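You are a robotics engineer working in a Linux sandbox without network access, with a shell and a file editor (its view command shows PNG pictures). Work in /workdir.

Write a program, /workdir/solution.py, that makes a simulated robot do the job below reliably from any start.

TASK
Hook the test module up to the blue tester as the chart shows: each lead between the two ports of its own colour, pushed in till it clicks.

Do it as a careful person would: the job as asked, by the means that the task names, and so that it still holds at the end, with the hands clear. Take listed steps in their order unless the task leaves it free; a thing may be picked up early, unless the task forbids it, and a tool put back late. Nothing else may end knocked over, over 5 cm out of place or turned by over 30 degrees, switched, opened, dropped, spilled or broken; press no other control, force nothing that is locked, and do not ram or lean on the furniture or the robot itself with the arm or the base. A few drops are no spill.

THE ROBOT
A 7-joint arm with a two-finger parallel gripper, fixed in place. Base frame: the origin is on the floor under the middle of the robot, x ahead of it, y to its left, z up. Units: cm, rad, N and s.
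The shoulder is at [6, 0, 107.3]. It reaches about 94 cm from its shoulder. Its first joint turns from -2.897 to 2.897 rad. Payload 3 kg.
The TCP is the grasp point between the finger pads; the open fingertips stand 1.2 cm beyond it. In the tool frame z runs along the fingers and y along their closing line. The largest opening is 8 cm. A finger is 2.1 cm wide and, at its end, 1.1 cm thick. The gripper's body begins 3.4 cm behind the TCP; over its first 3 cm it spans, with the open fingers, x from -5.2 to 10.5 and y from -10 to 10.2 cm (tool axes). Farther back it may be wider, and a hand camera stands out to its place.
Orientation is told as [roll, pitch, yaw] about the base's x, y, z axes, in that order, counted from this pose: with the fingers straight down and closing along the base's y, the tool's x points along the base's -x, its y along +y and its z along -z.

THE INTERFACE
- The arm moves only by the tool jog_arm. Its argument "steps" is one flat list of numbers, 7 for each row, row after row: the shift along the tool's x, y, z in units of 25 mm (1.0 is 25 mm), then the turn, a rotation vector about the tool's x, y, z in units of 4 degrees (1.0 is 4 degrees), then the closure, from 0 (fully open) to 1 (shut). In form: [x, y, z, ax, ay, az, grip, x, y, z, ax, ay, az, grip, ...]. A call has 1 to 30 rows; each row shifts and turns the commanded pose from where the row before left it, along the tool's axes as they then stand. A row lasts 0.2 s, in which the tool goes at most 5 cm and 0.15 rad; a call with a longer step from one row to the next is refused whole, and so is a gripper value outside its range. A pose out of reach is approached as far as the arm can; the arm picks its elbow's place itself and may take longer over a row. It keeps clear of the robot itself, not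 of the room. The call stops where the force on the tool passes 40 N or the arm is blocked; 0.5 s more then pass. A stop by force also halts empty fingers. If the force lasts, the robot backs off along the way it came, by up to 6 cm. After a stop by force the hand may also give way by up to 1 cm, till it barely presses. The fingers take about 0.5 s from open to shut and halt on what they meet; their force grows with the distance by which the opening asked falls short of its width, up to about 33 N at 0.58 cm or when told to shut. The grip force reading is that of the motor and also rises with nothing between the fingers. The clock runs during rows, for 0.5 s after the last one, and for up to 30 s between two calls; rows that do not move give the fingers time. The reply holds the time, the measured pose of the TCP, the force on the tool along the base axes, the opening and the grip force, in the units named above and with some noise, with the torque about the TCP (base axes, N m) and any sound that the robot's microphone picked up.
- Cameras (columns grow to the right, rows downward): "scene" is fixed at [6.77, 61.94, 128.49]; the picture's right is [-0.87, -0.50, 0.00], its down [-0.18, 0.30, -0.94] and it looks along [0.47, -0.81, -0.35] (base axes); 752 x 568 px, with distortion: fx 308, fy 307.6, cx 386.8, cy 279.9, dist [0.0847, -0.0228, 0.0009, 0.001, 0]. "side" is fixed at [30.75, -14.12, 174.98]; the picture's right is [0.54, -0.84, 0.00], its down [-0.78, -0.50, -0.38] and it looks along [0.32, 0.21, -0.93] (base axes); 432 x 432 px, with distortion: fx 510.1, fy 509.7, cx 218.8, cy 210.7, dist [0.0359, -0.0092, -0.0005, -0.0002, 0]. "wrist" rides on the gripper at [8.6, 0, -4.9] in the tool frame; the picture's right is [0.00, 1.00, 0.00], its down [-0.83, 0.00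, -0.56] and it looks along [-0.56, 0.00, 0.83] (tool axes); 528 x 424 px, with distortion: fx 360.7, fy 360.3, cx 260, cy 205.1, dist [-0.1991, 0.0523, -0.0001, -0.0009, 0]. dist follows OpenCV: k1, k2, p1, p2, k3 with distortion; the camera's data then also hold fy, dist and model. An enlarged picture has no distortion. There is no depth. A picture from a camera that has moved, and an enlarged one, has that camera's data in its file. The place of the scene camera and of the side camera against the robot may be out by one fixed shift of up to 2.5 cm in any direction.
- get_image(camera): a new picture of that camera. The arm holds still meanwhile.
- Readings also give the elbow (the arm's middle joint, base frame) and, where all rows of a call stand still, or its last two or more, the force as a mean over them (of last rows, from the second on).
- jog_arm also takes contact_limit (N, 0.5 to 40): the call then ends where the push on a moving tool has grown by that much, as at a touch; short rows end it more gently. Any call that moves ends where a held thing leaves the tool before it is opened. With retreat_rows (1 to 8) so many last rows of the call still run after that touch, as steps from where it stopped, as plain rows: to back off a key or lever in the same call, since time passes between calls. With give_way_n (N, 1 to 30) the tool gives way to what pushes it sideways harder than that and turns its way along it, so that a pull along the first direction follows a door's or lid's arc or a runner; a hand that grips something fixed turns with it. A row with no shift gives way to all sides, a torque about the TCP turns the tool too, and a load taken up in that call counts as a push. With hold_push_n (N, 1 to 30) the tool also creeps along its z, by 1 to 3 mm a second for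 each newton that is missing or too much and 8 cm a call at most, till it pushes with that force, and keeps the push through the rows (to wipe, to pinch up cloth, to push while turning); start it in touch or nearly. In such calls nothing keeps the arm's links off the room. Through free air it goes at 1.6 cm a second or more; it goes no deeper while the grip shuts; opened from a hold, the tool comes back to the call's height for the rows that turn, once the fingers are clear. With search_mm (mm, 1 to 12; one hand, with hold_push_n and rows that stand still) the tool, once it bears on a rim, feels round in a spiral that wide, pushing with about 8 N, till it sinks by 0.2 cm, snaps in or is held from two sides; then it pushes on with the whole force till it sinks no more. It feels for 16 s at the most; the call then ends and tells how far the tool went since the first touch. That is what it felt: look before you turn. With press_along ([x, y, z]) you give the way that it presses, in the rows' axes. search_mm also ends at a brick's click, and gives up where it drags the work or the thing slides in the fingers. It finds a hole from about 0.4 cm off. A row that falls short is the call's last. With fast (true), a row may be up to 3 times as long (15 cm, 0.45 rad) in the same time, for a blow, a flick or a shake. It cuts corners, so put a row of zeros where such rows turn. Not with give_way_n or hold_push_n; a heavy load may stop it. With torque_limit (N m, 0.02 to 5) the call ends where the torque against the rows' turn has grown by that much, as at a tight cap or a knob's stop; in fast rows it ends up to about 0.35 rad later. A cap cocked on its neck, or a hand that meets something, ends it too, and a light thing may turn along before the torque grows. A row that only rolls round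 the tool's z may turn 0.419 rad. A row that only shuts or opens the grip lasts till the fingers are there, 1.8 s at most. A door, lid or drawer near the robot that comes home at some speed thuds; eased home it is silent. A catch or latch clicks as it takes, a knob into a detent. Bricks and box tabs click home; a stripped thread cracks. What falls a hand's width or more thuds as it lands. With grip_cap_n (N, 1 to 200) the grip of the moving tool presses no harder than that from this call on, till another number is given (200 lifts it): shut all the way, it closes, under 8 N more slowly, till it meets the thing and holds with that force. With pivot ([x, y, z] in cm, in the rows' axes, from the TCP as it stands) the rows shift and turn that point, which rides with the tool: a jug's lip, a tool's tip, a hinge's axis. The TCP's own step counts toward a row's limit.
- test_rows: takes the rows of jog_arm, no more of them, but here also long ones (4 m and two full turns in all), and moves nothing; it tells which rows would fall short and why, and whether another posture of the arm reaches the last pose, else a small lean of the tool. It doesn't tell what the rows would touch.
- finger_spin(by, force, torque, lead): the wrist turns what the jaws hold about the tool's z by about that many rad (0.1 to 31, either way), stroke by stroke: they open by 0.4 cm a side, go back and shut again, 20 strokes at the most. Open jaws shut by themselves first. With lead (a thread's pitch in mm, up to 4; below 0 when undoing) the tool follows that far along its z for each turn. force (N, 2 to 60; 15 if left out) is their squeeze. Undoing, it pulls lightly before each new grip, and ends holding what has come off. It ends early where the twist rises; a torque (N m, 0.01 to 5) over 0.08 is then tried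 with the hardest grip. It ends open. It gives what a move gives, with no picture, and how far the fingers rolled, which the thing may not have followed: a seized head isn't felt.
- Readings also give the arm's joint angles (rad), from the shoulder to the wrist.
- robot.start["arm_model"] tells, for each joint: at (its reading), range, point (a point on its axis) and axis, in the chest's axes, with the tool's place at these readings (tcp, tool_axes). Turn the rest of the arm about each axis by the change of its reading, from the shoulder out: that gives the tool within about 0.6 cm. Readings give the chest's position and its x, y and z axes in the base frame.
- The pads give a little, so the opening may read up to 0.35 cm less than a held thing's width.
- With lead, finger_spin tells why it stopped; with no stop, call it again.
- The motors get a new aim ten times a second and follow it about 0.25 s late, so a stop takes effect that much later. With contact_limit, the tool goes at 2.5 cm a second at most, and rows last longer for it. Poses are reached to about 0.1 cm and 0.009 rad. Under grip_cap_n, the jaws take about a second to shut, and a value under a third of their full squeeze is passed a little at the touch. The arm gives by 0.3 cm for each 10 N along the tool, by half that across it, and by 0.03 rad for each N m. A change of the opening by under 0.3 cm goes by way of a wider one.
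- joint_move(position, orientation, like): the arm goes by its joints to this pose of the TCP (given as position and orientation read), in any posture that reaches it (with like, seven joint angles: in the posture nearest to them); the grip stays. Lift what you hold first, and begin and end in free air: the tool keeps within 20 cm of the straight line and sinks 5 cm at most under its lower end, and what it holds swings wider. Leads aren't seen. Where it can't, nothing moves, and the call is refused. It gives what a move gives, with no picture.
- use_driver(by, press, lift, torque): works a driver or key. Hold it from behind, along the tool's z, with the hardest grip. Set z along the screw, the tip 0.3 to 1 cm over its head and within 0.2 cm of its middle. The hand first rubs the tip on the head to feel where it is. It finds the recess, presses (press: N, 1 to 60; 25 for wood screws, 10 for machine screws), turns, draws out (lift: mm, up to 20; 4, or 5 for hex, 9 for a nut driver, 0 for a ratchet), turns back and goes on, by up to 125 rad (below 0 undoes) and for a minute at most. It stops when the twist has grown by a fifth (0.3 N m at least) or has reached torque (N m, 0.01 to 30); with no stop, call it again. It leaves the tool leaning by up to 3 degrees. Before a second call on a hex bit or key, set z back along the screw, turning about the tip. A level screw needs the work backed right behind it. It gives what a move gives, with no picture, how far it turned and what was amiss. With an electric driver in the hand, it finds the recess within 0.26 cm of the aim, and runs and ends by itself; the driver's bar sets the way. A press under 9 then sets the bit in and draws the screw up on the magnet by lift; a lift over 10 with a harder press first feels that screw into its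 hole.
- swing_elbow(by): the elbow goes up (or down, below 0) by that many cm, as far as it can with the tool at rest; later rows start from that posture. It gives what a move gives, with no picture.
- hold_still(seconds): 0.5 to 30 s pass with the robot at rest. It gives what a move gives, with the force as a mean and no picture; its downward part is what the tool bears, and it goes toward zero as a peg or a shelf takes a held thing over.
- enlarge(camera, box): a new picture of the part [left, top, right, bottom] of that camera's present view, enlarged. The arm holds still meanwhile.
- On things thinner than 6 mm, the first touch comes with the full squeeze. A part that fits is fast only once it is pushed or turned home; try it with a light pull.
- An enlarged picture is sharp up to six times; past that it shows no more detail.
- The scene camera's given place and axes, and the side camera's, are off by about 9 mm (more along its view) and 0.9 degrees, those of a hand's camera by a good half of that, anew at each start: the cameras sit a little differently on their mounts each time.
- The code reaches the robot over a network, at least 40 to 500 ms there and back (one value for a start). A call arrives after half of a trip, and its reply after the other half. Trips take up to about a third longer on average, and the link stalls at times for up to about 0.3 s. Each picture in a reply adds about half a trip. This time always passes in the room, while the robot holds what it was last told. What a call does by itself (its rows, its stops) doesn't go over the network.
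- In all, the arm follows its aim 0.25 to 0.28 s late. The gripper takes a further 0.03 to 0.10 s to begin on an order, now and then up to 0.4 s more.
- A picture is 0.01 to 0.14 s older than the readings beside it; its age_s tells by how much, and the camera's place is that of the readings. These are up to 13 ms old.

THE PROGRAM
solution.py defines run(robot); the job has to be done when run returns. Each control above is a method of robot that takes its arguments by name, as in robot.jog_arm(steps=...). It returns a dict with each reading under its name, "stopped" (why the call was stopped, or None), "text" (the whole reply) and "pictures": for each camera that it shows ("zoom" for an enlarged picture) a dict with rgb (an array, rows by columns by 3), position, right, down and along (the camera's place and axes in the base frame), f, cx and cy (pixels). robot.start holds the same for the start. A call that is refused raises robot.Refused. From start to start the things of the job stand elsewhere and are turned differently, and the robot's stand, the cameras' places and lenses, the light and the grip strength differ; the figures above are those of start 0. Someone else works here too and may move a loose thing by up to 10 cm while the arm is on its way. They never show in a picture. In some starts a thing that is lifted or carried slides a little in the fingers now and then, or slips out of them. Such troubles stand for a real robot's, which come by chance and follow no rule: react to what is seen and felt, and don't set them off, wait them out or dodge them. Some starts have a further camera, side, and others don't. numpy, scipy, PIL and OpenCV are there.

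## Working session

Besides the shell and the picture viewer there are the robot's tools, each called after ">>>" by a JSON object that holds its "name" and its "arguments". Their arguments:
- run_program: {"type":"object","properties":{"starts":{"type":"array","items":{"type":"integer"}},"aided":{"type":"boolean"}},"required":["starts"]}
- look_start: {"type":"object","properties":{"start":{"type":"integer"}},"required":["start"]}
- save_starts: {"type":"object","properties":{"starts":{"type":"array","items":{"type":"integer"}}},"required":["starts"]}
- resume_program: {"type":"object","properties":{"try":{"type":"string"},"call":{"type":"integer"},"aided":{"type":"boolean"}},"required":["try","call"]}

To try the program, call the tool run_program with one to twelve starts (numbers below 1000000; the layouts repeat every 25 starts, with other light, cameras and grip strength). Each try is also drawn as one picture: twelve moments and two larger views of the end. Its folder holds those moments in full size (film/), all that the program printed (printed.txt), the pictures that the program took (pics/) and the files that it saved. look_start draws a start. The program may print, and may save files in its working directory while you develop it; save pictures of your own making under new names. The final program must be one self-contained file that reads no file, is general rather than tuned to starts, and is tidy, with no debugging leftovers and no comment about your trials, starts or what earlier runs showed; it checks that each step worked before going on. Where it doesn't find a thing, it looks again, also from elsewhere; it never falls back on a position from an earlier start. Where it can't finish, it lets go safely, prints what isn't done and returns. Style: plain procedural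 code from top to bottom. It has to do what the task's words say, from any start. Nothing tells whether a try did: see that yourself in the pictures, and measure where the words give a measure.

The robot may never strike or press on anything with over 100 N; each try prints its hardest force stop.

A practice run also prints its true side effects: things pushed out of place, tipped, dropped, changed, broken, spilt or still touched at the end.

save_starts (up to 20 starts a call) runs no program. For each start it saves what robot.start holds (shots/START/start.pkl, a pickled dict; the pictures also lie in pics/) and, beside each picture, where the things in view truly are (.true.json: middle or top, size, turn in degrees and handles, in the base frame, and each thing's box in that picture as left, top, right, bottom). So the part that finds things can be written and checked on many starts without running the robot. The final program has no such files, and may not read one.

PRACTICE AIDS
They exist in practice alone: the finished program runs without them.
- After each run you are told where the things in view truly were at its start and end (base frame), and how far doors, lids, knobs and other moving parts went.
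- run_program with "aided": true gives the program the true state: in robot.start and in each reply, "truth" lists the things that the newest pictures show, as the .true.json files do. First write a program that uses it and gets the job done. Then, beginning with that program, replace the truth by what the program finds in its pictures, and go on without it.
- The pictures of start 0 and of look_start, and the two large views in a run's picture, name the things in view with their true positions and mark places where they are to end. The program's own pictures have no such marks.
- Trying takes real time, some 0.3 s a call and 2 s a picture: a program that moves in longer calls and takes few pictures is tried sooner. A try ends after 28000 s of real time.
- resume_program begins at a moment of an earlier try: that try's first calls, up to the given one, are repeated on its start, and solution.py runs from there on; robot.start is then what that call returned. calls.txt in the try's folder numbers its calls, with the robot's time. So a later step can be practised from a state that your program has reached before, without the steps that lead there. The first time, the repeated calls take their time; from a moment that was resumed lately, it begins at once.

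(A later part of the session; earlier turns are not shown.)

View /tmp/m.png

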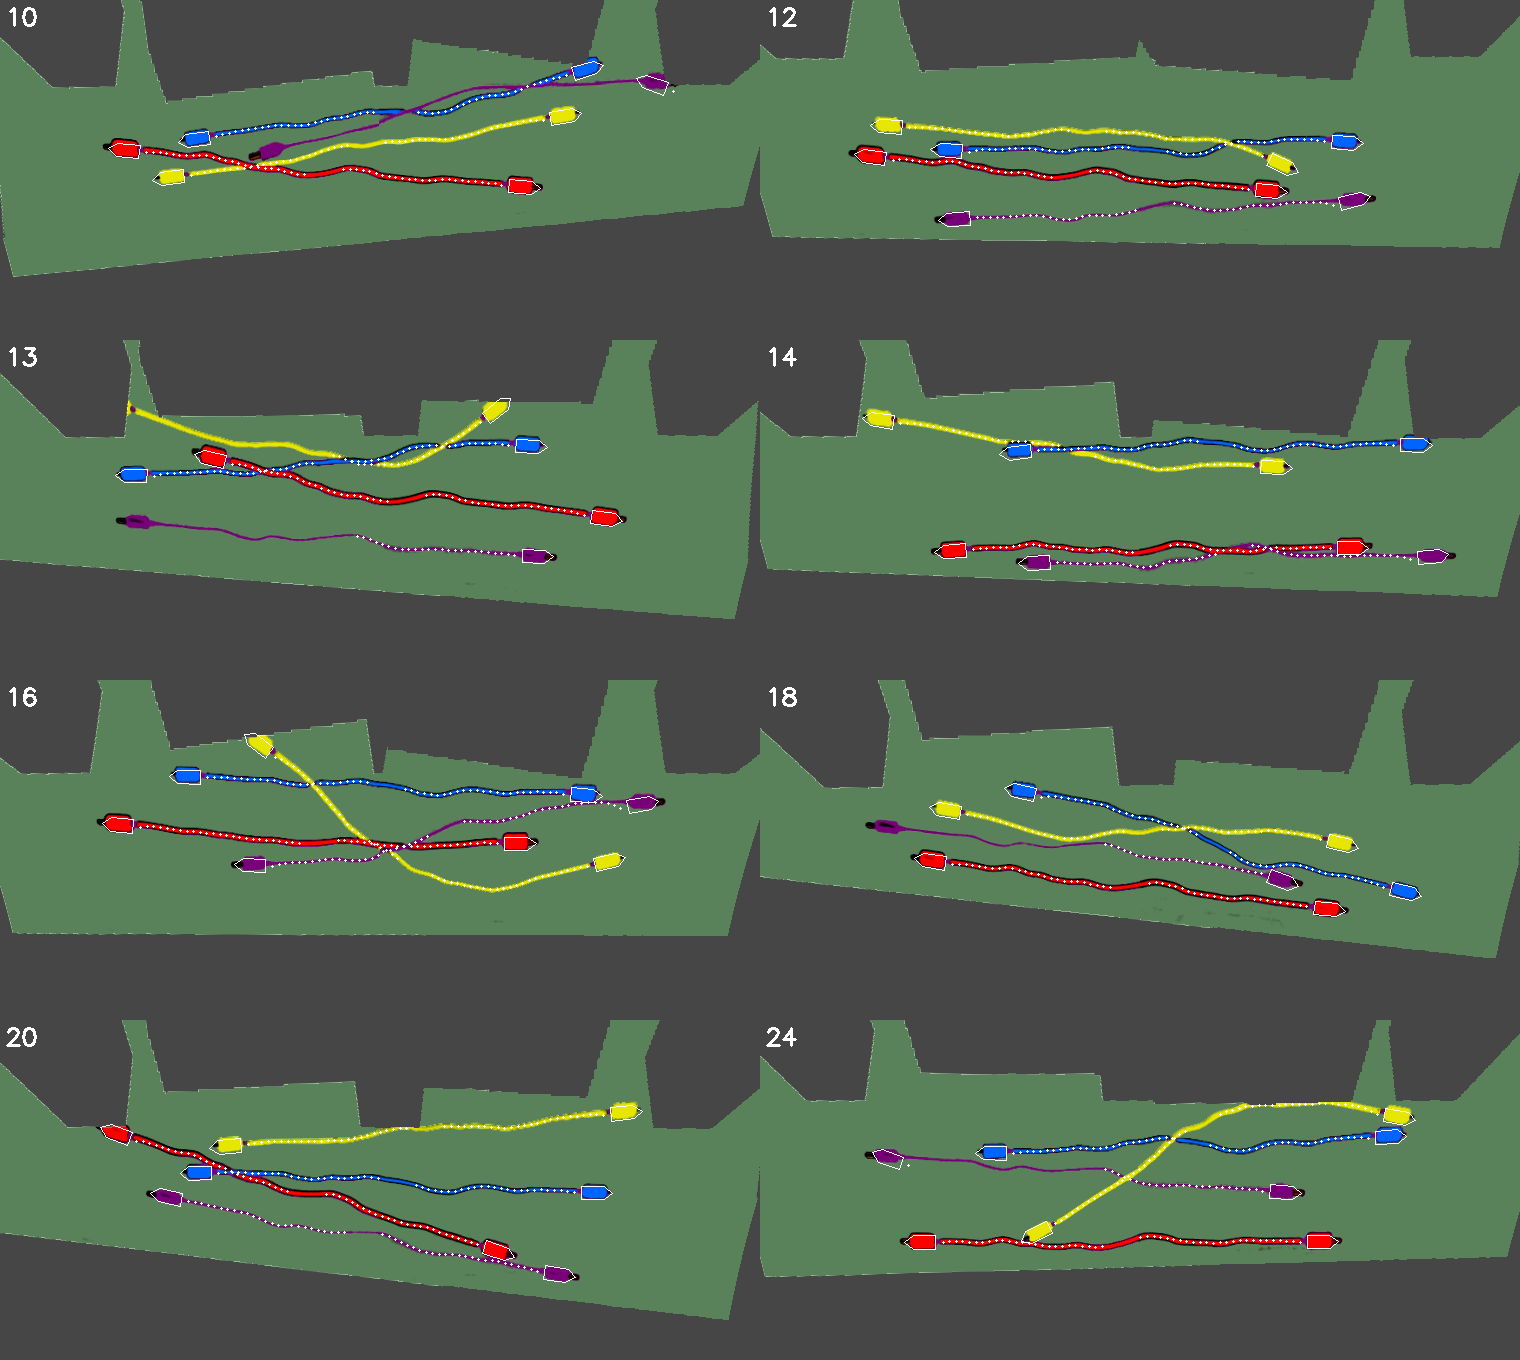

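```bash
cd /workdir; ls; ls dev runs; cat dev/p1.py
```

```text
dev
pics
runs
shots
solution.py
start0
dev:
base.py
mont.py
p1.py
p2.py
p9.py
util.py

runs:
003_start0
004_start0
005_start0
006_start0
007_start0
007_start3
008_start10
008_start12
008_start13
008_start14
008_start16
008_start18
008_start20
008_start24
008_start4
008_start5
008_start7
008_start8
"""Hook the test module up to the tester: each lead between the two ports of its own colour.

Lengths are in cm, forces in N. A heading is an angle about the vertical in degrees; a tilt is
how far the fingers point ahead of straight down, away from the wrist camera.
"""
import itertools
from types import SimpleNamespace

import cv2
import numpy as np
from scipy import ndimage
from scipy.optimize import least_squares, minimize
from scipy.spatial.transform import Rotation

UP = np.array([0.0, 0.0, 1.0])
FINGERS_DOWN = np.diag([-1.0, 1.0, -1.0])
COLOURS = ("red", "black", "yellow", "blue")
BENCH_GREEN = np.array([112.0, 138.0, 114.0])

# The two boxes, measured from the middle of their row of ports; ports by their offset to the left.
BOX_KINDS = {
    "module": dict(width=31.0, depth=13.0, height=8.8,
                   ports=dict(red=10.5, black=3.5, yellow=-3.5, blue=-10.5)),
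    "tester": dict(width=29.0, depth=15.0, height=13.0,
                   ports=dict(red=11.2, black=5.6, blue=0.0, yellow=-11.2)),
}
PORT_HEIGHT = 4.8
DISC_RADIUS = 1.5

# A plug is an eight-sided body with a pin in front and a black boot behind.
BODY_LENGTH = 3.4
BOOT_LENGTH = 1.1
BODY_RADIUS = dict(red=1.0, black=1.0, yellow=0.85, blue=0.85)
PIN_LENGTH = dict(red=1.5, black=1.5, yellow=0.9, blue=0.9)

MAP_CELL = 0.15


class GiveUp(Exception):
    """The job cannot be carried on."""


# ---------------------------------------------------------------- geometry

def ahead(heading):
    return np.array([np.cos(np.radians(heading)), np.sin(np.radians(heading)), 0.0])


def leftward(heading):
    return ahead(heading + 90.0)


def heading_of(vector):
    return float(np.degrees(np.arctan2(vector[1], vector[0])))


def wrap(angle):
    return (angle + 180.0) % 360.0 - 180.0


def frame(heading, rise=0.0):
    """Axes (ahead, left, up) of something with this heading whose nose is raised by `rise`."""
    return Rotation.from_euler("ZY", [heading, -rise], degrees=True).as_matrix()


def hand_axes(heading, tilt):
    return frame(heading, tilt) @ FINGERS_DOWN


# ---------------------------------------------------------------- the arm

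def take_reading(job, reply):
    job.reply = reply
    job.tcp = np.array(reply["position"], float)
    job.axes = Rotation.from_euler("xyz", reply["orientation"]).as_matrix() @ FINGERS_DOWN
    job.joints = np.array(reply["joint angles"], float)
    job.snaps += sum(line.count("snap") + line.count("click")
                     for line in reply["text"].splitlines() if line.startswith("heard"))


def send_rows(job, rows, **options):
    """Run rows of jog_arm; returns False if they were stopped."""
    for first in range(0, len(rows), 30):
        steps = [float(value) for row in rows[first:first + 30] for value in row]
        take_reading(job, job.robot.jog_arm(steps=steps, **options))
        if job.reply["stopped"]:
            job.aim = (job.tcp, job.axes)
            return False
    return True


def follow(job, poses, step=4.0, **options):
    """Move in straight lines through (position, axes) poses; returns whether the last was reached."""
    rows = []
    for position, axes in poses:
        shift = position - job.aim[0]
        turn = Rotation.from_matrix(job.aim[1].T @ axes).as_rotvec()
        count = int(max(np.linalg.norm(shift) / step, np.linalg.norm(turn) / 0.12)) + 1
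        for row in range(count):
            now = job.aim[1] @ Rotation.from_rotvec(turn * row / count).as_matrix()
            rows.append([*(now.T @ shift / count / 2.5), *(np.degrees(turn) / count / 4.0), job.grip])
        job.aim = (np.array(position, float), axes)
    if not send_rows(job, rows, **options):
        return False
    turn_left = Rotation.from_matrix(job.axes.T @ job.aim[1]).magnitude()
    if np.linalg.norm(job.aim[0] - job.tcp) > 1.2 or turn_left > 0.06:
        job.aim = (job.tcp, job.axes)
        return False
    return True


def go(job, position, axes, step=4.0, **options):
    return follow(job, [(position, axes)], step, **options)


def trim(job, position, axes, tolerance=0.06):
    """Take out the small error that is left between the measured pose and the wanted one."""
    for _ in range(3):
        turn_left = Rotation.from_matrix(job.axes.T @ axes).magnitude()
        if np.linalg.norm(position - job.tcp) < tolerance and turn_left < 0.012:
            return
        share = 0.75
        turn = Rotation.from_matrix(job.axes.T @ axes).as_rotvec()
        job.aim = (position - share * (position - job.tcp),
                   axes @ Rotation.from_rotvec(-share * turn).as_matrix())
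        go(job, position, axes)


def set_opening(job, width):
    job.grip = float(np.clip(1.0 - width / 8.0, 0.0, 1.0))
    send_rows(job, [[0, 0, 0, 0, 0, 0, job.grip]])


def arm_pose(job, joints):
    """TCP, tool axes and Jacobian that the arm's model gives for these joint angles."""
    model = job.robot.start["arm_model"]
    turn, shift, axes, points = np.eye(3), np.zeros(3), [], []
    for angle, rest, point, axis in zip(joints, model["at"], model["point"], model["axis"]):
        axes.append(turn @ axis)
        points.append(turn @ point + shift)
        joint = cv2.Rodrigues(np.array(axis) * (angle - rest))[0]
        shift = shift + turn @ (point - joint @ point)
        turn = turn @ joint
    tcp = turn @ model["tcp"] + shift
    jacobian = np.vstack([np.cross(axes, tcp - np.array(points)).T, 30.0 * np.array(axes).T])
    return tcp + job.robot.start["chest position"], turn @ np.array(model["tool_axes"]).T, jacobian


def posture_for(job, position, axes):
    """Joint angles with the elbow up that reach the pose with some room to spare, or None."""
    limits = np.array(job.robot.start["arm_model"]["range"]) + [0.06, -0.06]
    limits[3, 0] = 0.62
    bearing = heading_of(position - [6.0, 0.0, 0.0])
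    wrist = np.radians(wrap(bearing - heading_of(axes[:, 1]) + 90.0))
    joints = np.array([np.radians(bearing), 0.4, 0.0, 2.0, 0.0, 0.6, wrist])
    freedom = np.array([1.0, 1.0, 0.3, 1.0, 1.0, 1.0, 1.0])
    for _ in range(40):
        joints = np.clip(joints, *limits.T)
        tcp, tool, jacobian = arm_pose(job, joints)
        error = np.r_[position - tcp, 30.0 * cv2.Rodrigues(axes @ tool.T)[0].ravel()]
        if np.linalg.norm(error) < 0.1:
            return joints
        jacobian = jacobian * freedom
        change = freedom * (jacobian.T @ np.linalg.solve(jacobian @ jacobian.T + 2.0 * np.eye(6), error))
        joints = joints + change * min(1.0, 0.4 / np.abs(change).max())
    return None


def travel(job, position, axes):
    """Go to a pose high over the bench and leave the arm in its plain elbow-up posture."""
    joints = posture_for(job, position, axes)
    if joints is None:
        return False
    orientation = Rotation.from_matrix(axes @ FINGERS_DOWN).as_euler("xyz")
    try:
        take_reading(job, job.robot.joint_move(position=position.tolist(), orientation=orientation.tolist(),
                                               like=joints.tolist()))
    except job.robot.Refused:
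        return go(job, position, axes)
    job.aim = (job.tcp, job.axes)
    return not job.reply["stopped"]


# ---------------------------------------------------------------- the wrist camera

def photograph(job):
    """A wrist picture, white-balanced on the green bench, with a map for each lead colour."""
    take_reading(job, job.robot.hold_still(seconds=0.6))
    view = develop(job.robot.get_image(camera="wrist")["pictures"]["wrist"])
    view.tcp, view.tool, view.opening = job.tcp, job.axes, job.reply["opening"]
    return view


def develop(picture):
    rgb = cv2.GaussianBlur(picture["rgb"].astype(np.float32), (0, 0), 0.6)
    r, g, b = rgb.transpose(2, 0, 1)
    green = (g > 1.07 * r) & (g > 1.05 * b) & (b > 0.55 * g) & (r > 0.55 * g) & (g > 40)
    if green.mean() > 0.08:
        rgb = rgb * (BENCH_GREEN / np.median(rgb[green], axis=0)).astype(np.float32)
    r, g, b = rgb.transpose(2, 0, 1)
    total = r + g + b + 6.0
    greenness = (g - (r + b) / 2) / total
    chroma = (rgb.max(2) - rgb.min(2)) / total
    maps = dict(red=ramp((r - g) / total, 0.12, 0.32),
                yellow=ramp((np.minimum(r, g) - b) / total, 0.10, 0.22) * ramp((r - g) / total, 0.24, 0.16),
                blue=ramp((b - np.maximum(r, g)) / total, 0.03, 0.15),
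                black=ramp(greenness, 0.055, 0.02) * ramp(total, 330, 240) * ramp(chroma, 0.17, 0.11))
    bench = ramp(greenness, 0.025, 0.05) * ramp(chroma, 0.2, 0.15) * (g > r) * (g > b)
    lens = np.array([[picture["f"], 0, picture["cx"]], [0, picture["fy"], picture["cy"]], [0, 0, 1.0]])
    return SimpleNamespace(rgb=rgb, maps=maps, bench=bench, lens=lens, dist=np.array(picture["dist"], float),
                           place=np.array(picture["position"], float),
                           axes=np.stack([picture["right"], picture["down"], picture["along"]], axis=1))


def ramp(values, zero_at, one_at):
    return np.clip((values - zero_at) / (one_at - zero_at), 0.0, 1.0)


def camera_pose(view, mount):
    """Place and axes of the camera, corrected by how it really sits on its mount."""
    return view.place + view.axes @ mount[:3], view.axes @ cv2.Rodrigues(mount[3:6])[0]


def project(view, mount, points):
    place, axes = camera_pose(view, mount)
    local = (points - place) @ axes
    flat = local[..., :2] / np.maximum(local[..., 2:], 0.5)
    x, y = flat[..., 0], flat[..., 1]
    k1, k2, p1, p2, k3 = view.dist
    r2 = np.minimum(x * x + y * y, 2.0)
    radial = 1 + r2 * (k1 + r2 * (k2 + r2 * k3))
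    column = x * radial + 2 * p1 * x * y + p2 * (r2 + 2 * x * x)
    row = y * radial + 2 * p2 * x * y + p1 * (r2 + 2 * y * y)
    return np.stack([column, row], axis=-1) * np.diag(view.lens)[:2] + view.lens[:2, 2]


def sight_lines(view, mount, pixels):
    place, axes = camera_pose(view, mount)
    flat = cv2.undistortPoints(np.array(pixels, float).reshape(-1, 1, 2), view.lens, view.dist)[:, 0]
    return place, np.c_[flat, np.ones(len(flat))] @ axes.T


def look_at(job, target, heading, tilt, distance, mover=go):
    """Put the target in the middle of the picture from this distance and photograph it."""
    axes = hand_axes(heading, tilt)
    position = target - axes @ (job.camera_place + distance * job.camera_along)
    if posture_for(job, position, axes) is None or not mover(job, position, axes):
        return None
    return photograph(job)


# ---------------------------------------------------------------- finding the boxes

def find_discs(view):
    """The coloured rings round the ports, as (colour, middle pixel, long axis in pixels)."""
    discs = []
    rows, columns = view.bench.shape
    for colour in ("red", "yellow", "blue"):
        mask = view.maps[colour] > 0.5
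        for outline in cv2.findContours(mask.astype(np.uint8), cv2.RETR_LIST, cv2.CHAIN_APPROX_NONE)[0]:
            moments = cv2.moments(outline)
            left, top, width, height = cv2.boundingRect(outline)
            is_hole = cv2.contourArea(outline, oriented=True) > 0
            if is_hole or moments["m00"] < 45 or min(left, top, columns - left - width, rows - top - height) < 2:
                continue
            short, long = sorted(cv2.fitEllipse(outline)[1])
            misfit = abs(moments["m00"] / (np.pi / 4 * short * long) - 1)
            solidity = moments["m00"] / cv2.contourArea(cv2.convexHull(outline))
            if short < 0.35 * long or misfit > 0.04 or solidity < 1 - 1.1 / np.sqrt(moments["m00"]):
                continue
            middle = np.array([moments["m10"], moments["m01"]]) / moments["m00"]
            brightness = view.rgb[top:top + height, left:left + width].max(2)
            inner = view.rgb[round(middle[1]), round(middle[0])].max()
            if inner < 0.85 * np.median(brightness[mask[top:top + height, left:left + width]]):
                discs.append((colour, middle, long + 1.0))
    return discs


def port_place(box, colour):
    return box.middle + BOX_KINDS[box.kind]["ports"][colour] * leftward(box.heading)


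def find_box(view, mount, kind):
    """A box from one picture: three rings on a level line with the spacing of its ports."""
    discs = find_discs(view)
    colours = ("red", "yellow", "blue")
    offsets = np.array([BOX_KINDS[kind]["ports"][colour] for colour in colours])
    best, best_misfit = None, 0.45
    for trio in itertools.product(*[[disc for disc in discs if disc[0] == colour] for colour in colours]):
        place, lines = sight_lines(view, mount, [disc[1] for disc in trio])
        if lines[:, 2].max() > -0.1:
            continue
        unit_drop = lines / -lines[:, 2:]
        slope, middle = np.polyfit(offsets, unit_drop, 1)
        drop = 1 / np.linalg.norm(slope)
        misfit = drop * np.abs(unit_drop - middle - np.outer(offsets, slope)).max()
        radii = np.array([disc[2] for disc in trio]) * drop / -lines[:, 2] / view.lens[0, 0] / 2
        heading = heading_of(slope) - 90.0
        if misfit < best_misfit and abs(radii.mean() / DISC_RADIUS - 1) < 0.15 and middle @ ahead(heading) > 0:
            best = SimpleNamespace(kind=kind, middle=place + drop * middle, heading=heading)
            best_misfit = misfit
    return best


def disc_middle(view, mount, box, colour):
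    """Where the middle of the area of a port's ring should lie in the picture."""
    turn = np.linspace(0, 2 * np.pi, 12, endpoint=False)[:, None]
    rim = port_place(box, colour) + DISC_RADIUS * (np.cos(turn) * leftward(box.heading) + np.sin(turn) * UP)
    pixels = project(view, mount, rim)
    following = np.roll(pixels, 1, axis=0)
    areas = pixels[:, 0] * following[:, 1] - pixels[:, 1] * following[:, 0]
    return areas @ (pixels + following) / (3 * areas.sum())


def match_discs(job, view, reach):
    """Pair the rings in a picture with the ports that lie within `reach` of them."""
    matches = []
    for colour, middle, size in find_discs(view):
        for box in job.boxes.values():
            if np.linalg.norm(disc_middle(view, job.mount, box, colour) - middle) < size * reach / (2 * DISC_RADIUS):
                matches.append((view, box.kind, colour, middle))
    return matches


def adjust(job, matches):
    """Fit the camera's mount and the boxes to the rings seen; returns the error left, in pixels."""
    kinds = list(job.boxes)

    def unpack(values):
        return {kind: SimpleNamespace(kind=kind, middle=part[:3], heading=part[3])
                for kind, part in zip(kinds, values[6:].reshape(-1, 4))}

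    def errors(values):
        boxes = unpack(values)
        pixels = [disc_middle(view, values[:6], boxes[kind], colour) - middle for view, kind, colour, middle in matches]
        return np.r_[np.ravel(pixels), 0.3 * values[:3], 15.0 * values[3:6], 0.01 * (values[6:] - first[6:])]

    first = np.concatenate([job.mount] + [np.r_[box.middle, box.heading] for box in job.boxes.values()])
    fit = least_squares(errors, first, loss="soft_l1", f_scale=0.4, x_scale="jac")
    job.mount, job.boxes = fit.x[:6], unpack(fit.x)
    return float(np.median(np.linalg.norm(fit.fun[:2 * len(matches)].reshape(-1, 2), axis=1)))


def search_boxes(job):
    """Look round from above until both boxes have been seen."""
    bearing = heading_of(job.tcp - [6.0, 0.0, 0.0])
    shoulder = np.array([6.0, 0.0, job.tcp[2]])
    for radius, rise, tilt in ((38.0, 0.0, 8.0), (46.0, -3.0, 16.0), (32.0, 8.0, 4.0)):
        for swing in (0, 25, -25, 50, -50, 80, -80):
            heading = bearing + swing
            if job.boxes and swing:
                known = next(iter(job.boxes.values()))
                other = known.middle + leftward(known.heading) * (30.0 if known.kind == "tester" else -30.0)
                heading = heading_of(other - shoulder) + 0.2 * swing
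            if not travel(job, shoulder + radius * ahead(heading) + rise * UP, hand_axes(heading, tilt)):
                continue
            view = photograph(job)
            for kind in BOX_KINDS:
                box = job.boxes.get(kind) or find_box(view, job.mount, kind)
                if box:
                    job.boxes[kind] = box
            if len(job.boxes) == 2:
                return
    raise GiveUp("the module and the tester were not both found")


def set_station(job):
    """The bench's height, and the place and heading of the two boxes taken together."""
    job.centre = np.mean([box.middle for box in job.boxes.values()], axis=0) - PORT_HEIGHT * UP
    job.heading = heading_of(sum(ahead(box.heading) for box in job.boxes.values()))
    job.bench = job.centre[2]


def measure_boxes(job):
    """Photograph both rows of ports from several sides to fix them and the camera's mount."""
    matches = []
    rounds = (((0, 5, 36.0), (35, 18, 27.0), (-35, 18, 27.0), (0, 28, 22.0)),
              ((20, 0, 32.0), (-20, 25, 25.0)))
    for stations in rounds:
        for kind in BOX_KINDS:
            for swing, tilt, distance in stations:
                box = job.boxes[kind]
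                view = look_at(job, box.middle + 2.0 * UP, box.heading + swing, tilt, distance,
                               travel if tilt < 10 else go)
                if view is None:
                    continue
                if not any(match[1] == kind for match in matches):
                    job.boxes[kind] = find_box(view, job.mount, kind) or box
                matches += match_discs(job, view, 3.0)
                error = adjust(job, matches) if matches else np.inf
            go(job, job.tcp + 10.0 * UP, job.axes)
        counts = [sum(match[1] == kind for match in matches) for kind in BOX_KINDS]
        print('DBG calib', counts, round(error, 3), job.mount.round(4), [(b.middle.round(2), round(b.heading, 2)) for b in job.boxes.values()])
        if min(counts) >= 7 and error < 0.6:
            set_station(job)
            return
    raise GiveUp("the ports could not be measured")
```

```bash
cd /workdir; cat dev/p2.py; cat dev/p9.py; cat dev/util.py; cat /tmp/a.py; cat dev/mont.py
```

```text
# ---------------------------------------------------------------- finding the plugs

def sample(image, pixels):
    """Values of an image at fractional (column, row) places; 0 outside it."""
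    return ndimage.map_coordinates(image, [pixels[..., 1], pixels[..., 0]], order=1, mode="constant")


def make_plug(colour, middle, heading, rise=0.0):
    return SimpleNamespace(colour=colour, middle=np.array(middle, float), heading=heading, rise=rise)


def plug_points(plug, points):
    return plug.middle + np.array(points, float) @ frame(plug.heading, plug.rise).T


def seated_plug(job, kind, colour):
    box = job.boxes[kind]
    return make_plug(colour, port_place(box, colour) - BODY_LENGTH / 2 * ahead(box.heading), box.heading)


def body_corners(colour):
    turn = np.radians(np.arange(22.5, 360, 45))
    radius = BODY_RADIUS[colour] / np.cos(np.radians(22.5))
    half = BODY_LENGTH / 2
    rings = ((-half, 0.76), (-half + 0.3, 1.0), (half - 0.1, 1.0), (half, 0.92))
    return np.array([[x, radius * scale * np.cos(a), radius * scale * np.sin(a)] for x, scale in rings for a in turn])


def outline_edges(job, view, plug, reach):
    """Points on the outline of a plug's body, each with its outward normal in the picture and
    the pixel within `reach` where its colour ends; also the share of points that found one."""
    corners = body_corners(plug.colour)
    pixels = project(view, job.mount, plug_points(plug, corners))
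    hull = cv2.convexHull(pixels.astype(np.float32), returnPoints=False)[:, 0]
    scale = view.lens[0, 0] / np.linalg.norm(plug.middle - view.place)
    points, normals = [], []
    for a, b in zip(hull, np.roll(hull, -1)):
        edge = pixels[b] - pixels[a]
        normal = np.array([edge[1], -edge[0]]) / (np.linalg.norm(edge) + 1e-9)
        normal *= np.sign(normal @ (pixels[a] - pixels.mean(0)))
        count = int(np.linalg.norm(edge) / scale / 0.2 + 0.5)
        for share in (np.arange(count) + 0.5) / max(count, 1):
            points.append(corners[a] + share * (corners[b] - corners[a]))
            normals.append(normal)
    if not points:
        return np.zeros((0, 3)), np.zeros((0, 2)), np.zeros((0, 2)), 0.0
    points, normals = np.array(points), np.array(normals)
    spots = project(view, job.mount, plug_points(plug, points))
    tail = project(view, job.mount, plug_points(plug, [[-BODY_LENGTH / 2 - x, 0, 0] for x in (0.1, 0.5, 1.0, 1.6)]))
    open_side = np.linalg.norm(spots[:, None] - tail, axis=2).min(1) > 0.68 * scale
    points, normals, spots = points[open_side], normals[open_side], spots[open_side]
    offsets = np.linspace(-1, 1, 25) * max(reach * scale, 2.0)
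    profile = sample(view.maps[plug.colour], spots[:, None] + offsets[:, None] * normals[:, None]) - 0.5
    falls = (profile[:, :-1] > 0) & (profile[:, 1:] <= 0)
    nearest = np.where(falls, np.abs(offsets[:-1] + offsets[1:]), np.inf).argmin(1)
    each = np.arange(len(spots))
    inner, outer = profile[each, nearest], profile[each, nearest + 1]
    depth = offsets[nearest] + (offsets[1] - offsets[0]) * inner / np.maximum(inner - outer, 1e-6)
    edges = spots + depth[:, None] * normals
    rows, columns = view.bench.shape
    found = falls.any(1) & (edges > 1.5).all(1) & (edges < [columns - 2.5, rows - 2.5]).all(1)
    share = np.sum(found & (np.abs(depth) < 0.1 * scale + 0.7)) / max(len(spots), 1)
    return points[found], normals[found], edges[found], share


def fit_plug(job, views, guess, slack=(5.0, 5.0, 0.02, 90.0, 0.3)):
    """Fit a plug's body to its outline in the pictures.

    `slack` says how far it may well be from the guess: ahead, left, up, in heading and in rise.
    The result's quality is the share of its outline that lies on an edge, in the worst picture.
    """
    axes = frame(guess.heading)

    def moved(values):
        return make_plug(guess.colour, guess.middle + axes @ values[:3], guess.heading + values[3],
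                         guess.rise + values[4])

    def errors(values):
        plug = moved(values)
        parts = [values / slack]
        for view, (points, normals, edges, _) in zip(views, found):
            gap = np.sum((project(view, job.mount, plug_points(plug, points)) - edges) * normals, axis=1)
            gap *= np.linalg.norm(guess.middle - view.place) / view.lens[0, 0] / 0.08
            parts.append(0.5 * gap / (1 + gap * gap) ** 0.3)
        return np.concatenate(parts)

    values = np.zeros(5)
    for reach in (0.8, 0.6, 0.4, 0.25):
        found = [outline_edges(job, view, moved(values), reach) for view in views]
        values = least_squares(errors, values, x_scale=[0.1, 0.1, 0.1, 3, 3], max_nfev=6).x
    plug = moved(values)
    plug.quality = min(outline_edges(job, view, plug, 0.25)[3] for view in views)
    return plug


def tail_evidence(job, view, plug):
    """How much the picture shows a boot and a lead behind this plug rather than in front of it."""
    evidence = 0.0
    for way in (-1, 1):
        def seen(image, distances, height):
            points = [[way * (BODY_LENGTH / 2 + x), y, height] for x in distances for y in (-0.2, 0.0, 0.2)]
            return sample(image, project(view, job.mount, plug_points(plug, points))).reshape(-1, 3)
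        evidence -= way * (seen(view.maps["black"], (0.5, 0.7, 0.9), 0.35).mean()
                           + seen(view.maps[plug.colour], (1.5, 1.9, 2.3), 0.0).max(1).mean())
    return evidence


def open_bench(job, view):
    """Mask of the pixels that show the bench top or something loose on it."""
    outlines = cv2.findContours(cv2.erode((view.bench > 0.5).astype(np.uint8), np.ones((5, 5), np.uint8)),
                                cv2.RETR_EXTERNAL, cv2.CHAIN_APPROX_SIMPLE)[0]
    outlines = [outline for outline in outlines if cv2.contourArea(outline) > 600]
    mask = np.zeros(view.bench.shape, np.uint8)
    if outlines:
        cv2.fillConvexPoly(mask, cv2.convexHull(np.vstack(outlines)), 1)
    rows, columns = np.mgrid[0:mask.shape[0]:2, 0:mask.shape[1]:2]
    place, lines = sight_lines(view, job.mount, np.c_[columns.ravel(), rows.ravel()])
    solids = [(box.middle, box.heading, [-0.15, -size["width"] / 2 - 0.2, -PORT_HEIGHT],
               [size["depth"], size["width"] / 2 + 0.2, size["height"] - PORT_HEIGHT + 0.2])
              for box in job.boxes.values() for size in [BOX_KINDS[box.kind]]]
    solids += [(plug.middle, plug.heading, [-2.9, -1.2, -1.2], [1.7, 1.2, 1.2])
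               for plug in (seated_plug(job, *port) for port in job.seated)]
    hidden = lines[:, 2] > -0.1
    for middle, heading, low, high in solids:
        start, way = (place - middle) @ frame(heading), lines @ frame(heading) + 1e-9
        first, second = (low - start) / way, (high - start) / way
        enter, leave = np.minimum(first, second).max(1), np.maximum(first, second).min(1)
        hidden |= (enter < leave) & (leave > 0)
    hidden = cv2.resize(hidden.reshape(rows.shape).astype(np.uint8), mask.shape[::-1], interpolation=cv2.INTER_NEAREST)
    for side in (-1, 1):
        finger = [[x, side * (view.opening / 2 + y), z] for x in (-1.4, 1.4) for y, z in ((-0.3, 1.5), (1.5, 1.5), (-0.3, -3.4), (3.0, -3.4))]
        pixels = project(view, job.mount, view.tcp + np.array(finger) @ view.tool.T)
        cv2.fillConvexPoly(mask, cv2.convexHull(pixels.astype(np.int32)), 0)
    return mask * (1 - hidden)


def map_points(job, height):
    """The cells of the bench map, which lies in front of the boxes, as places in the room."""
    forward, left = np.meshgrid(np.arange(-48, 16, MAP_CELL), np.arange(-66, 66, MAP_CELL), indexing="ij")
    return job.centre + forward[..., None] * ahead(job.heading) + left[..., None] * leftward(job.heading) + height * UP


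def map_cells(job, points):
    local = (np.array(points) - job.centre) @ frame(job.heading)
    return np.stack([local[..., 1] + 66, local[..., 0] + 48], axis=-1) / MAP_CELL


def flatten(job, view, height):
    """The picture's colour maps, and how well each cell is seen, laid on a level plane."""
    points = map_points(job, height)
    pixels = project(view, job.mount, points).astype(np.float32)
    usable = open_bench(job, view).astype(np.float32)
    layers = {name: cv2.remap(image.astype(np.float32) * usable, pixels, None, cv2.INTER_LINEAR)
              for name, image in {**view.maps, "bench": view.bench, "seen": usable}.items()}
    offset = points - view.place
    distance = np.linalg.norm(offset, axis=2)
    layers["seen"] = (layers["seen"] > 0.99) * (offset @ view.axes[:, 2] > 0.6 * distance) / distance
    return layers


def find_plugs(job, view, colours):
    """The loose plugs of these colours that one picture shows."""
    layers = flatten(job, view, 1.0)
    points = map_points(job, 1.0)
    plugs = []
    for colour in colours:
        solid = (layers[colour] > 0.5) & (layers["seen"] > 0)
        thickness = ndimage.distance_transform_edt(solid) * MAP_CELL
        cores, count = ndimage.label(thickness > 0.62 * BODY_RADIUS[colour] + 0.05)
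        for core in range(1, count + 1):
            cells = points[cores == core]
            if not 12 <= len(cells) <= 600:
                continue
            middle = cells.mean(0)
            middle[2] = job.bench + BODY_RADIUS[colour]
            longest = heading_of(np.linalg.svd(cells - cells.mean(0), full_matrices=False)[2][0])
            fits = []
            for turns in ((0, 180), (45, 90, 135, 225, 270, 315)):
                if not any(fit.quality > 0.7 for fit in fits):
                    fits += [fit_plug(job, [view], make_plug(colour, middle, longest + turn)) for turn in turns]
            for fit in fits:
                fit.tail = tail_evidence(job, view, fit)
            plug = max(fits, key=lambda fit: fit.quality + 0.25 * fit.tail)
            if plug.quality > 0.5 and plug.tail > 0:
                plug.view = view
                plugs.append(plug)
    return plugs


def read_bench(job, views):
    """Merge pictures into a map of the leads and a list of the loose plugs."""
    flats = [flatten(job, view, 0.3) for view in views]
    nearest = np.argmax([flat["seen"] for flat in flats], axis=0)
    job.map = {name: np.choose(nearest, [flat[name] for flat in flats]) for name in flats[0]}
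    wanted = {colour: sum((kind, colour) not in job.seated for kind in BOX_KINDS) for colour in COLOURS}
    found = [plug for view in views for plug in find_plugs(job, view, [c for c in COLOURS if wanted[c]])]
    found.sort(key=lambda plug: -plug.quality - 0.25 * plug.tail + 0.005 * np.linalg.norm(plug.middle - plug.view.place))
    job.plugs = []
    for plug in found:
        same = [other for other in job.plugs if other.colour == plug.colour]
        if len(same) < wanted[plug.colour] and all(np.linalg.norm(other.middle - plug.middle) > 2.0 for other in same):
            job.plugs.append(plug)
    return len(job.plugs) == sum(wanted.values())


def trace_lead(job, plug, length=45):
    """Places one cm apart along the lead, from a plug's boot on, each with the lead's heading there."""
    place = plug.middle - (BODY_LENGTH / 2 + BOOT_LENGTH) * ahead(plug.heading)
    heading = plug.heading + 180.0
    image = cv2.GaussianBlur(job.map[plug.colour], (0, 0), 1.0)
    turns = np.arange(-36.0, 37.0, 3.0)
    path, lost = [(place, heading)], 0
    while len(path) < length and lost < 6:
        ways = np.array([ahead(heading + turn) for turn in turns])
        along = sample(image, map_cells(job, place + ways[:, None] * np.array([0.7, 1.0, 1.4, 1.9, 2.5])[:, None]))
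        scores = along.mean(1) - 0.003 * np.abs(turns)
        best = scores.argmax()
        lost = lost + 1 if scores[best] < 0.25 else 0
        place, heading = place + ways[best], heading + turns[best]
        path.append((place, heading))
    return path[:len(path) - lost]


def new_job(robot):
    job = SimpleNamespace(robot=robot, grip=0.0, snaps=0, mount=np.zeros(6), boxes={}, seated=set())
    take_reading(job, robot.start)
    job.aim = (job.tcp, job.axes)
    picture = robot.start["pictures"]["wrist"]
    job.camera_place = job.axes.T @ (picture["position"] - job.tcp)
    job.camera_along = job.axes.T @ picture["along"]
    return job

import json,pickle,glob,cv2,numpy as np
def load(f):
    p=json.load(open(f[:-4]+'.json')); p={k:(np.array(v) if isinstance(v,list) else v) for k,v in p.items()}
    p['rgb']=cv2.imread(f)[:,:,::-1].copy(); return p
def start(i): return pickle.load(open(f'/workdir/shots/{i}/start.pkl','rb'))
def loadview(S,job,f,opening=8.0):
    p=load(f); v=S.develop(p)
    A=np.stack([[0,1,0],[-.827,0,-.562],[-.562,0,.827]],1); v.tool=v.axes@A.T; v.tcp=v.place-v.tool@np.array([8.6,0,-4.9]); v.opening=opening; v.file=f
    return v
def truth(i):
    th={}
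    for f in glob.glob(f'/workdir/shots/{i%25}/pics/*true.json'):
        for t in json.load(open(f))['things']: th[(t['name'],tuple(t['centre']))]=t
    return list(th.values())
def drawmap(S,job,extra=()):
    m=job.map; im=np.zeros(m['red'].shape+(3,))
    for k,c in dict(bench=(90,130,90),red=(0,0,255),yellow=(0,230,230),blue=(255,100,0)).items(): im+=m[k][...,None]*np.array(c)
    im+=((m['seen']==0)*70)[...,None]; im+=m['black'][...,None]*np.array([120,0,120]); im=np.clip(im,0,255).astype(np.uint8)
    for p in job.plugs:
        a=S.map_cells(job,S.plug_points(p,[[-1.7,-1,0],[1.7,-1,0],[3,0,0],[1.7,1,0],[-1.7,1,0]])); cv2.polylines(im,[a.round().astype(np.int32)],True,(255,255,255),1)
        for q,h in S.trace_lead(job,p,25): cv2.circle(im,tuple(S.map_cells(job,q).round().astype(int)),1,(255,255,255),-1)
    return im[::-1,::-1].copy()
import sys,time; sys.path.insert(0,'dev')
open('/tmp/sol.py','w').write(''.join(open(f'dev/p{i}.py').read() for i in (1,2,9))); sys.path.insert(0,'/tmp')
from util import *; import sol as S; from sol import *
ims=[]
for d in sorted(glob.glob('runs/008*')):
    i=int(d.split('start')[1]); job=new_job(SimpleNamespace(start=start(i))); st=pickle.load(open(d+'/state.pkl','rb')); job.mount=st['mount']; job.boxes=st['boxes']; set_station(job)
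    vs=[loadview(S,job,f) for f in sorted(glob.glob(d+'/pics/*wrist.png'))[-2:]]
    t=time.time(); ok=read_bench(job,vs); o=f'{i} {ok} {time.time()-t:.1f}s'
    for p in job.plugs:
        c=p.middle+ahead(p.heading)*(PIN_LENGTH[p.colour]-1.1)/2
        e=min((c-t['centre'] for t in truth(i) if t['name']==p.colour+' plug'),key=np.linalg.norm)@frame(p.heading)
        o+=f' |{p.colour[:3]} {e[0]:.2f} {e[1]:.2f} q{p.quality:.2f} t{p.tail:.1f}'
    print(o); im=drawmap(S,job)[40:380,60:820]; cv2.putText(im,str(i),(5,25),0,.8,(255,255,255),2); ims.append(im)
cv2.imwrite('/tmp/m.png',np.vstack([np.hstack(ims[j:j+2]) for j in range(0,8,2)]))
import sys,cv2,numpy as np
# mont.py out cols w files...
out,cols,w=sys.argv[1],int(sys.argv[2]),int(sys.argv[3])
ims=[]
for f in sys.argv[4:]:
    im=cv2.imread(f); h=int(w*0.8)
    s=min(w/im.shape[1],h/im.shape[0]); im=cv2.resize(im,None,fx=s,fy=s,interpolation=cv2.INTER_CUBIC if s>1 else cv2.INTER_AREA)
    c=np.zeros((h,w,3),np.uint8); c[:im.shape[0],:im.shape[1]]=im[:h,:w]
    p=f.split('/'); cv2.putText(c,(p[1] if len(p)>2 else '')+' '+p[-1],(5,15),0,0.45,(255,255,255),1); ims.append(c)
while len(ims)%cols: ims.append(np.zeros_like(ims[0]))
cv2.imwrite(out,np.vstack([np.hstack(ims[i:i+cols]) for i in range(0,len(ims),cols)]))
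```

```bash
cd /workdir; cat solution.py | tail -40; ls runs/008_start13 runs/008_start13/pics; python /tmp/a.py; nproc
```

```text
    for stations in rounds:
        for kind in BOX_KINDS:
            for swing, tilt, distance in stations:
                box = job.boxes[kind]
                view = look_at(job, box.middle + 2.0 * UP, box.heading + swing, tilt, distance,
                               travel if tilt < 10 else go)
                if view is None:
                    continue
                if not any(match[1] == kind for match in matches):
                    job.boxes[kind] = find_box(view, job.mount, kind) or box
                matches += match_discs(job, view, 3.0)
                error = adjust(job, matches) if matches else np.inf
            go(job, job.tcp + 10.0 * UP, job.axes)
        counts = [sum(match[1] == kind for match in matches) for kind in BOX_KINDS]
        print('DBG calib', counts, round(error, 3), job.mount.round(4), [(b.middle.round(2), round(b.heading, 2)) for b in job.boxes.values()])
        if min(counts) >= 7 and error < 0.6:
            job.bench = np.mean([box.middle[2] for box in job.boxes.values()]) - PORT_HEIGHT
            return
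    raise GiveUp("the ports could not be measured")


def new_job(robot):
    job = SimpleNamespace(robot=robot, grip=0.0, snaps=0, mount=np.zeros(6), boxes={}, seated=set())
    take_reading(job, robot.start)
    job.aim = (job.tcp, job.axes)
    picture = robot.start["pictures"]["wrist"]
    job.camera_place = job.axes.T @ (picture["position"] - job.tcp)
    job.camera_along = job.axes.T @ picture["along"]
    return job

def run(robot):
    import pickle,time
    job=new_job(robot)
    search_boxes(job)
    measure_boxes(job)
    m,te=job.boxes['module'],job.boxes['tester']
    h=heading_of(ahead(m.heading)+ahead(te.heading)); o=(m.middle+te.middle)/2; o[2]=job.bench
    for side in (22,-22):
        look_at(job,o-16*ahead(h)+side*leftward(h),h,-12,44,travel)
    pickle.dump(dict(mount=job.mount,boxes=job.boxes,bench=job.bench),open('state.pkl','wb'))
runs/008_start13:
calls.txt
film
film.png
pics
printed.txt
solution.py
state.pkl

runs/008_start13/pics:
000_scene.json
000_scene.png
000_side.json
000_side.png
000_wrist.json
000_wrist.png
002_wrist.json
002_wrist.png
004_wrist.json
004_wrist.png
007_wrist.json
007_wrist.png
009_wrist.json
009_wrist.png
012_wrist.json
012_wrist.png
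014_wrist.json
014_wrist.png
018_wrist.json
018_wrist.png
021_wrist.json
021_wrist.png
023_wrist.json
023_wrist.png
026_wrist.json
026_wrist.png
030_wrist.json
030_wrist.png
032_wrist.json
032_wrist.png
10 False 6.2s |red 0.09 -0.06 q1.00 t1.8 |red -0.11 -0.07 q1.00 t1.7 |blu -0.18 -0.03 q1.00 t1.7 |yel -0.17 -0.03 q1.00 t1.5 |yel 0.05 -0.08 q1.00 t1.4 |blu 0.00 -0.07 q0.82 t1.6 |bla 0.26 0.02 q0.60 t0.1
12 True 6.3s |red -0.11 -0.03 q1.00 t1.8 |blu -0.18 -0.07 q1.00 t1.7 |yel -0.02 0.06 q1.00 t1.5 |blu 0.00 0.08 q0.89 t1.8 |red 0.07 0.03 q0.90 t1.7 |yel -0.09 -0.08 q1.00 t1.1 |bla -0.06 -0.10 q0.56 t1.6 |bla -0.20 0.06 q0.57 t0.3
13 False 4.2s |red -0.16 -0.01 q1.00 t1.7 |blu 0.03 -0.08 q1.00 t1.7 |red 0.05 -0.04 q1.00 t1.6 |blu -0.08 0.01 q1.00 t1.6 |bla -0.19 0.09 q0.67 t1.8 |yel -0.01 0.06 q0.79 t0.8
14 True 6.5s |red -0.10 -0.05 q1.00 t1.8 |red -0.01 -0.05 q1.00 t1.7 |blu -0.20 -0.07 q1.00 t1.6 |yel -0.04 -0.04 q1.00 t1.5 |yel -0.09 -0.05 q1.00 t1.4 |bla -0.15 -0.04 q0.73 t1.5 |blu -0.13 0.10 q0.69 t1.3 |bla -0.20 0.04 q0.66 t0.4
16 True 5.9s |red 0.04 -0.00 q0.96 t1.8 |red -0.11 -0.10 q0.98 t1.8 |yel -0.00 0.05 q1.00 t1.6 |blu 0.01 -0.09 q1.00 t1.6 |blu -0.13 -0.07 q0.98 t1.4 |yel -0.00 -0.05 q1.00 t0.9 |bla -0.16 -0.09 q0.69 t1.7 |bla -0.12 0.09 q0.62 t0.5
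18 False 4.8s |red 0.02 0.02 q1.00 t1.7 |blu -0.09 0.01 q0.93 t1.7 |red -0.13 -0.10 q0.94 t1.6 |yel 0.05 0.03 q1.00 t1.3 |yel -0.01 -0.03 q1.00 t1.3 |blu -0.11 -0.03 q0.80 t1.6 |bla -0.24 -0.02 q0.71 t0.6
20 True 5.6s |blu 0.02 -0.08 q1.00 t1.9 |red -0.16 -0.08 q1.00 t1.7 |blu -0.15 0.02 q1.00 t1.7 |red 0.04 0.01 q0.94 t1.8 |yel -0.16 -0.07 q1.00 t1.5 |bla -0.24 -0.03 q0.83 t1.9 |yel 0.00 -0.03 q1.00 t1.3 |bla 0.02 -0.25 q0.53 t1.3
24 True 5.9s |red -0.02 -0.05 q1.00 t1.8 |red 0.00 0.02 q1.00 t1.7 |blu -0.06 0.06 q1.00 t1.6 |blu -0.11 -0.05 q1.00 t1.7 |yel -0.01 -0.09 q1.00 t1.4 |yel -0.02 -0.12 q1.00 t1.6 |bla -0.25 0.12 q0.60 t1.4 |bla -0.24 -0.04 q0.54 t0.0
4 True 6.9s |red -0.02 0.04 q1.00 t1.8 |red 0.01 -0.05 q0.96 t1.7 |blu -0.02 -0.05 q1.00 t1.6 |yel 0.05 -0.05 q1.00 t1.5 |yel -0.16 -0.03 q1.00 t1.3 |blu -0.05 0.14 q0.91 t1.3 |bla -0.05 -0.29 q0.56 t0.8 |bla -0.15 0.10 q0.56 t0.2
5 True 6.5s |red 0.15 -0.16 q1.00 t1.8 |yel 0.22 -0.15 q1.00 t1.8 |red -0.07 0.08 q0.98 t1.6 |blu -0.16 0.00 q1.00 t1.6 |yel -0.07 0.13 q1.00 t1.4 |blu 0.11 -0.07 q0.98 t1.6 |bla -0.15 -0.05 q0.53 t1.7 |bla -0.09 -0.07 q0.54 t0.6
7 True 5.4s |red -0.01 0.04 q1.00 t1.8 |red -0.02 0.02 q1.00 t1.6 |yel -0.06 -0.05 q1.00 t1.6 |blu -0.09 0.04 q1.00 t1.5 |blu -0.10 0.02 q1.00 t1.5 |yel -0.05 0.04 q1.00 t1.4 |bla -0.14 -0.08 q0.83 t1.7 |bla -0.19 0.03 q0.55 t0.2
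8 False 5.2s |blu -0.09 -0.10 q1.00 t1.7 |yel 0.08 -0.05 q1.00 t1.6 |red -0.18 0.02 q0.96 t1.8 |yel -0.07 0.06 q1.00 t1.5 |blu -0.21 0.04 q1.00 t1.5 |red -0.03 -0.02 q0.96 t1.6 |bla -0.14 0.01 q0.61 t1.3
2
```

```bash
cd /workdir; python dev/mont.py /tmp/m2.png 3 528 $(for s in 8 10 13; do ls runs/008_start$s/pics/*wrist.png | tail -2; done)
```

```text
(no output)
```

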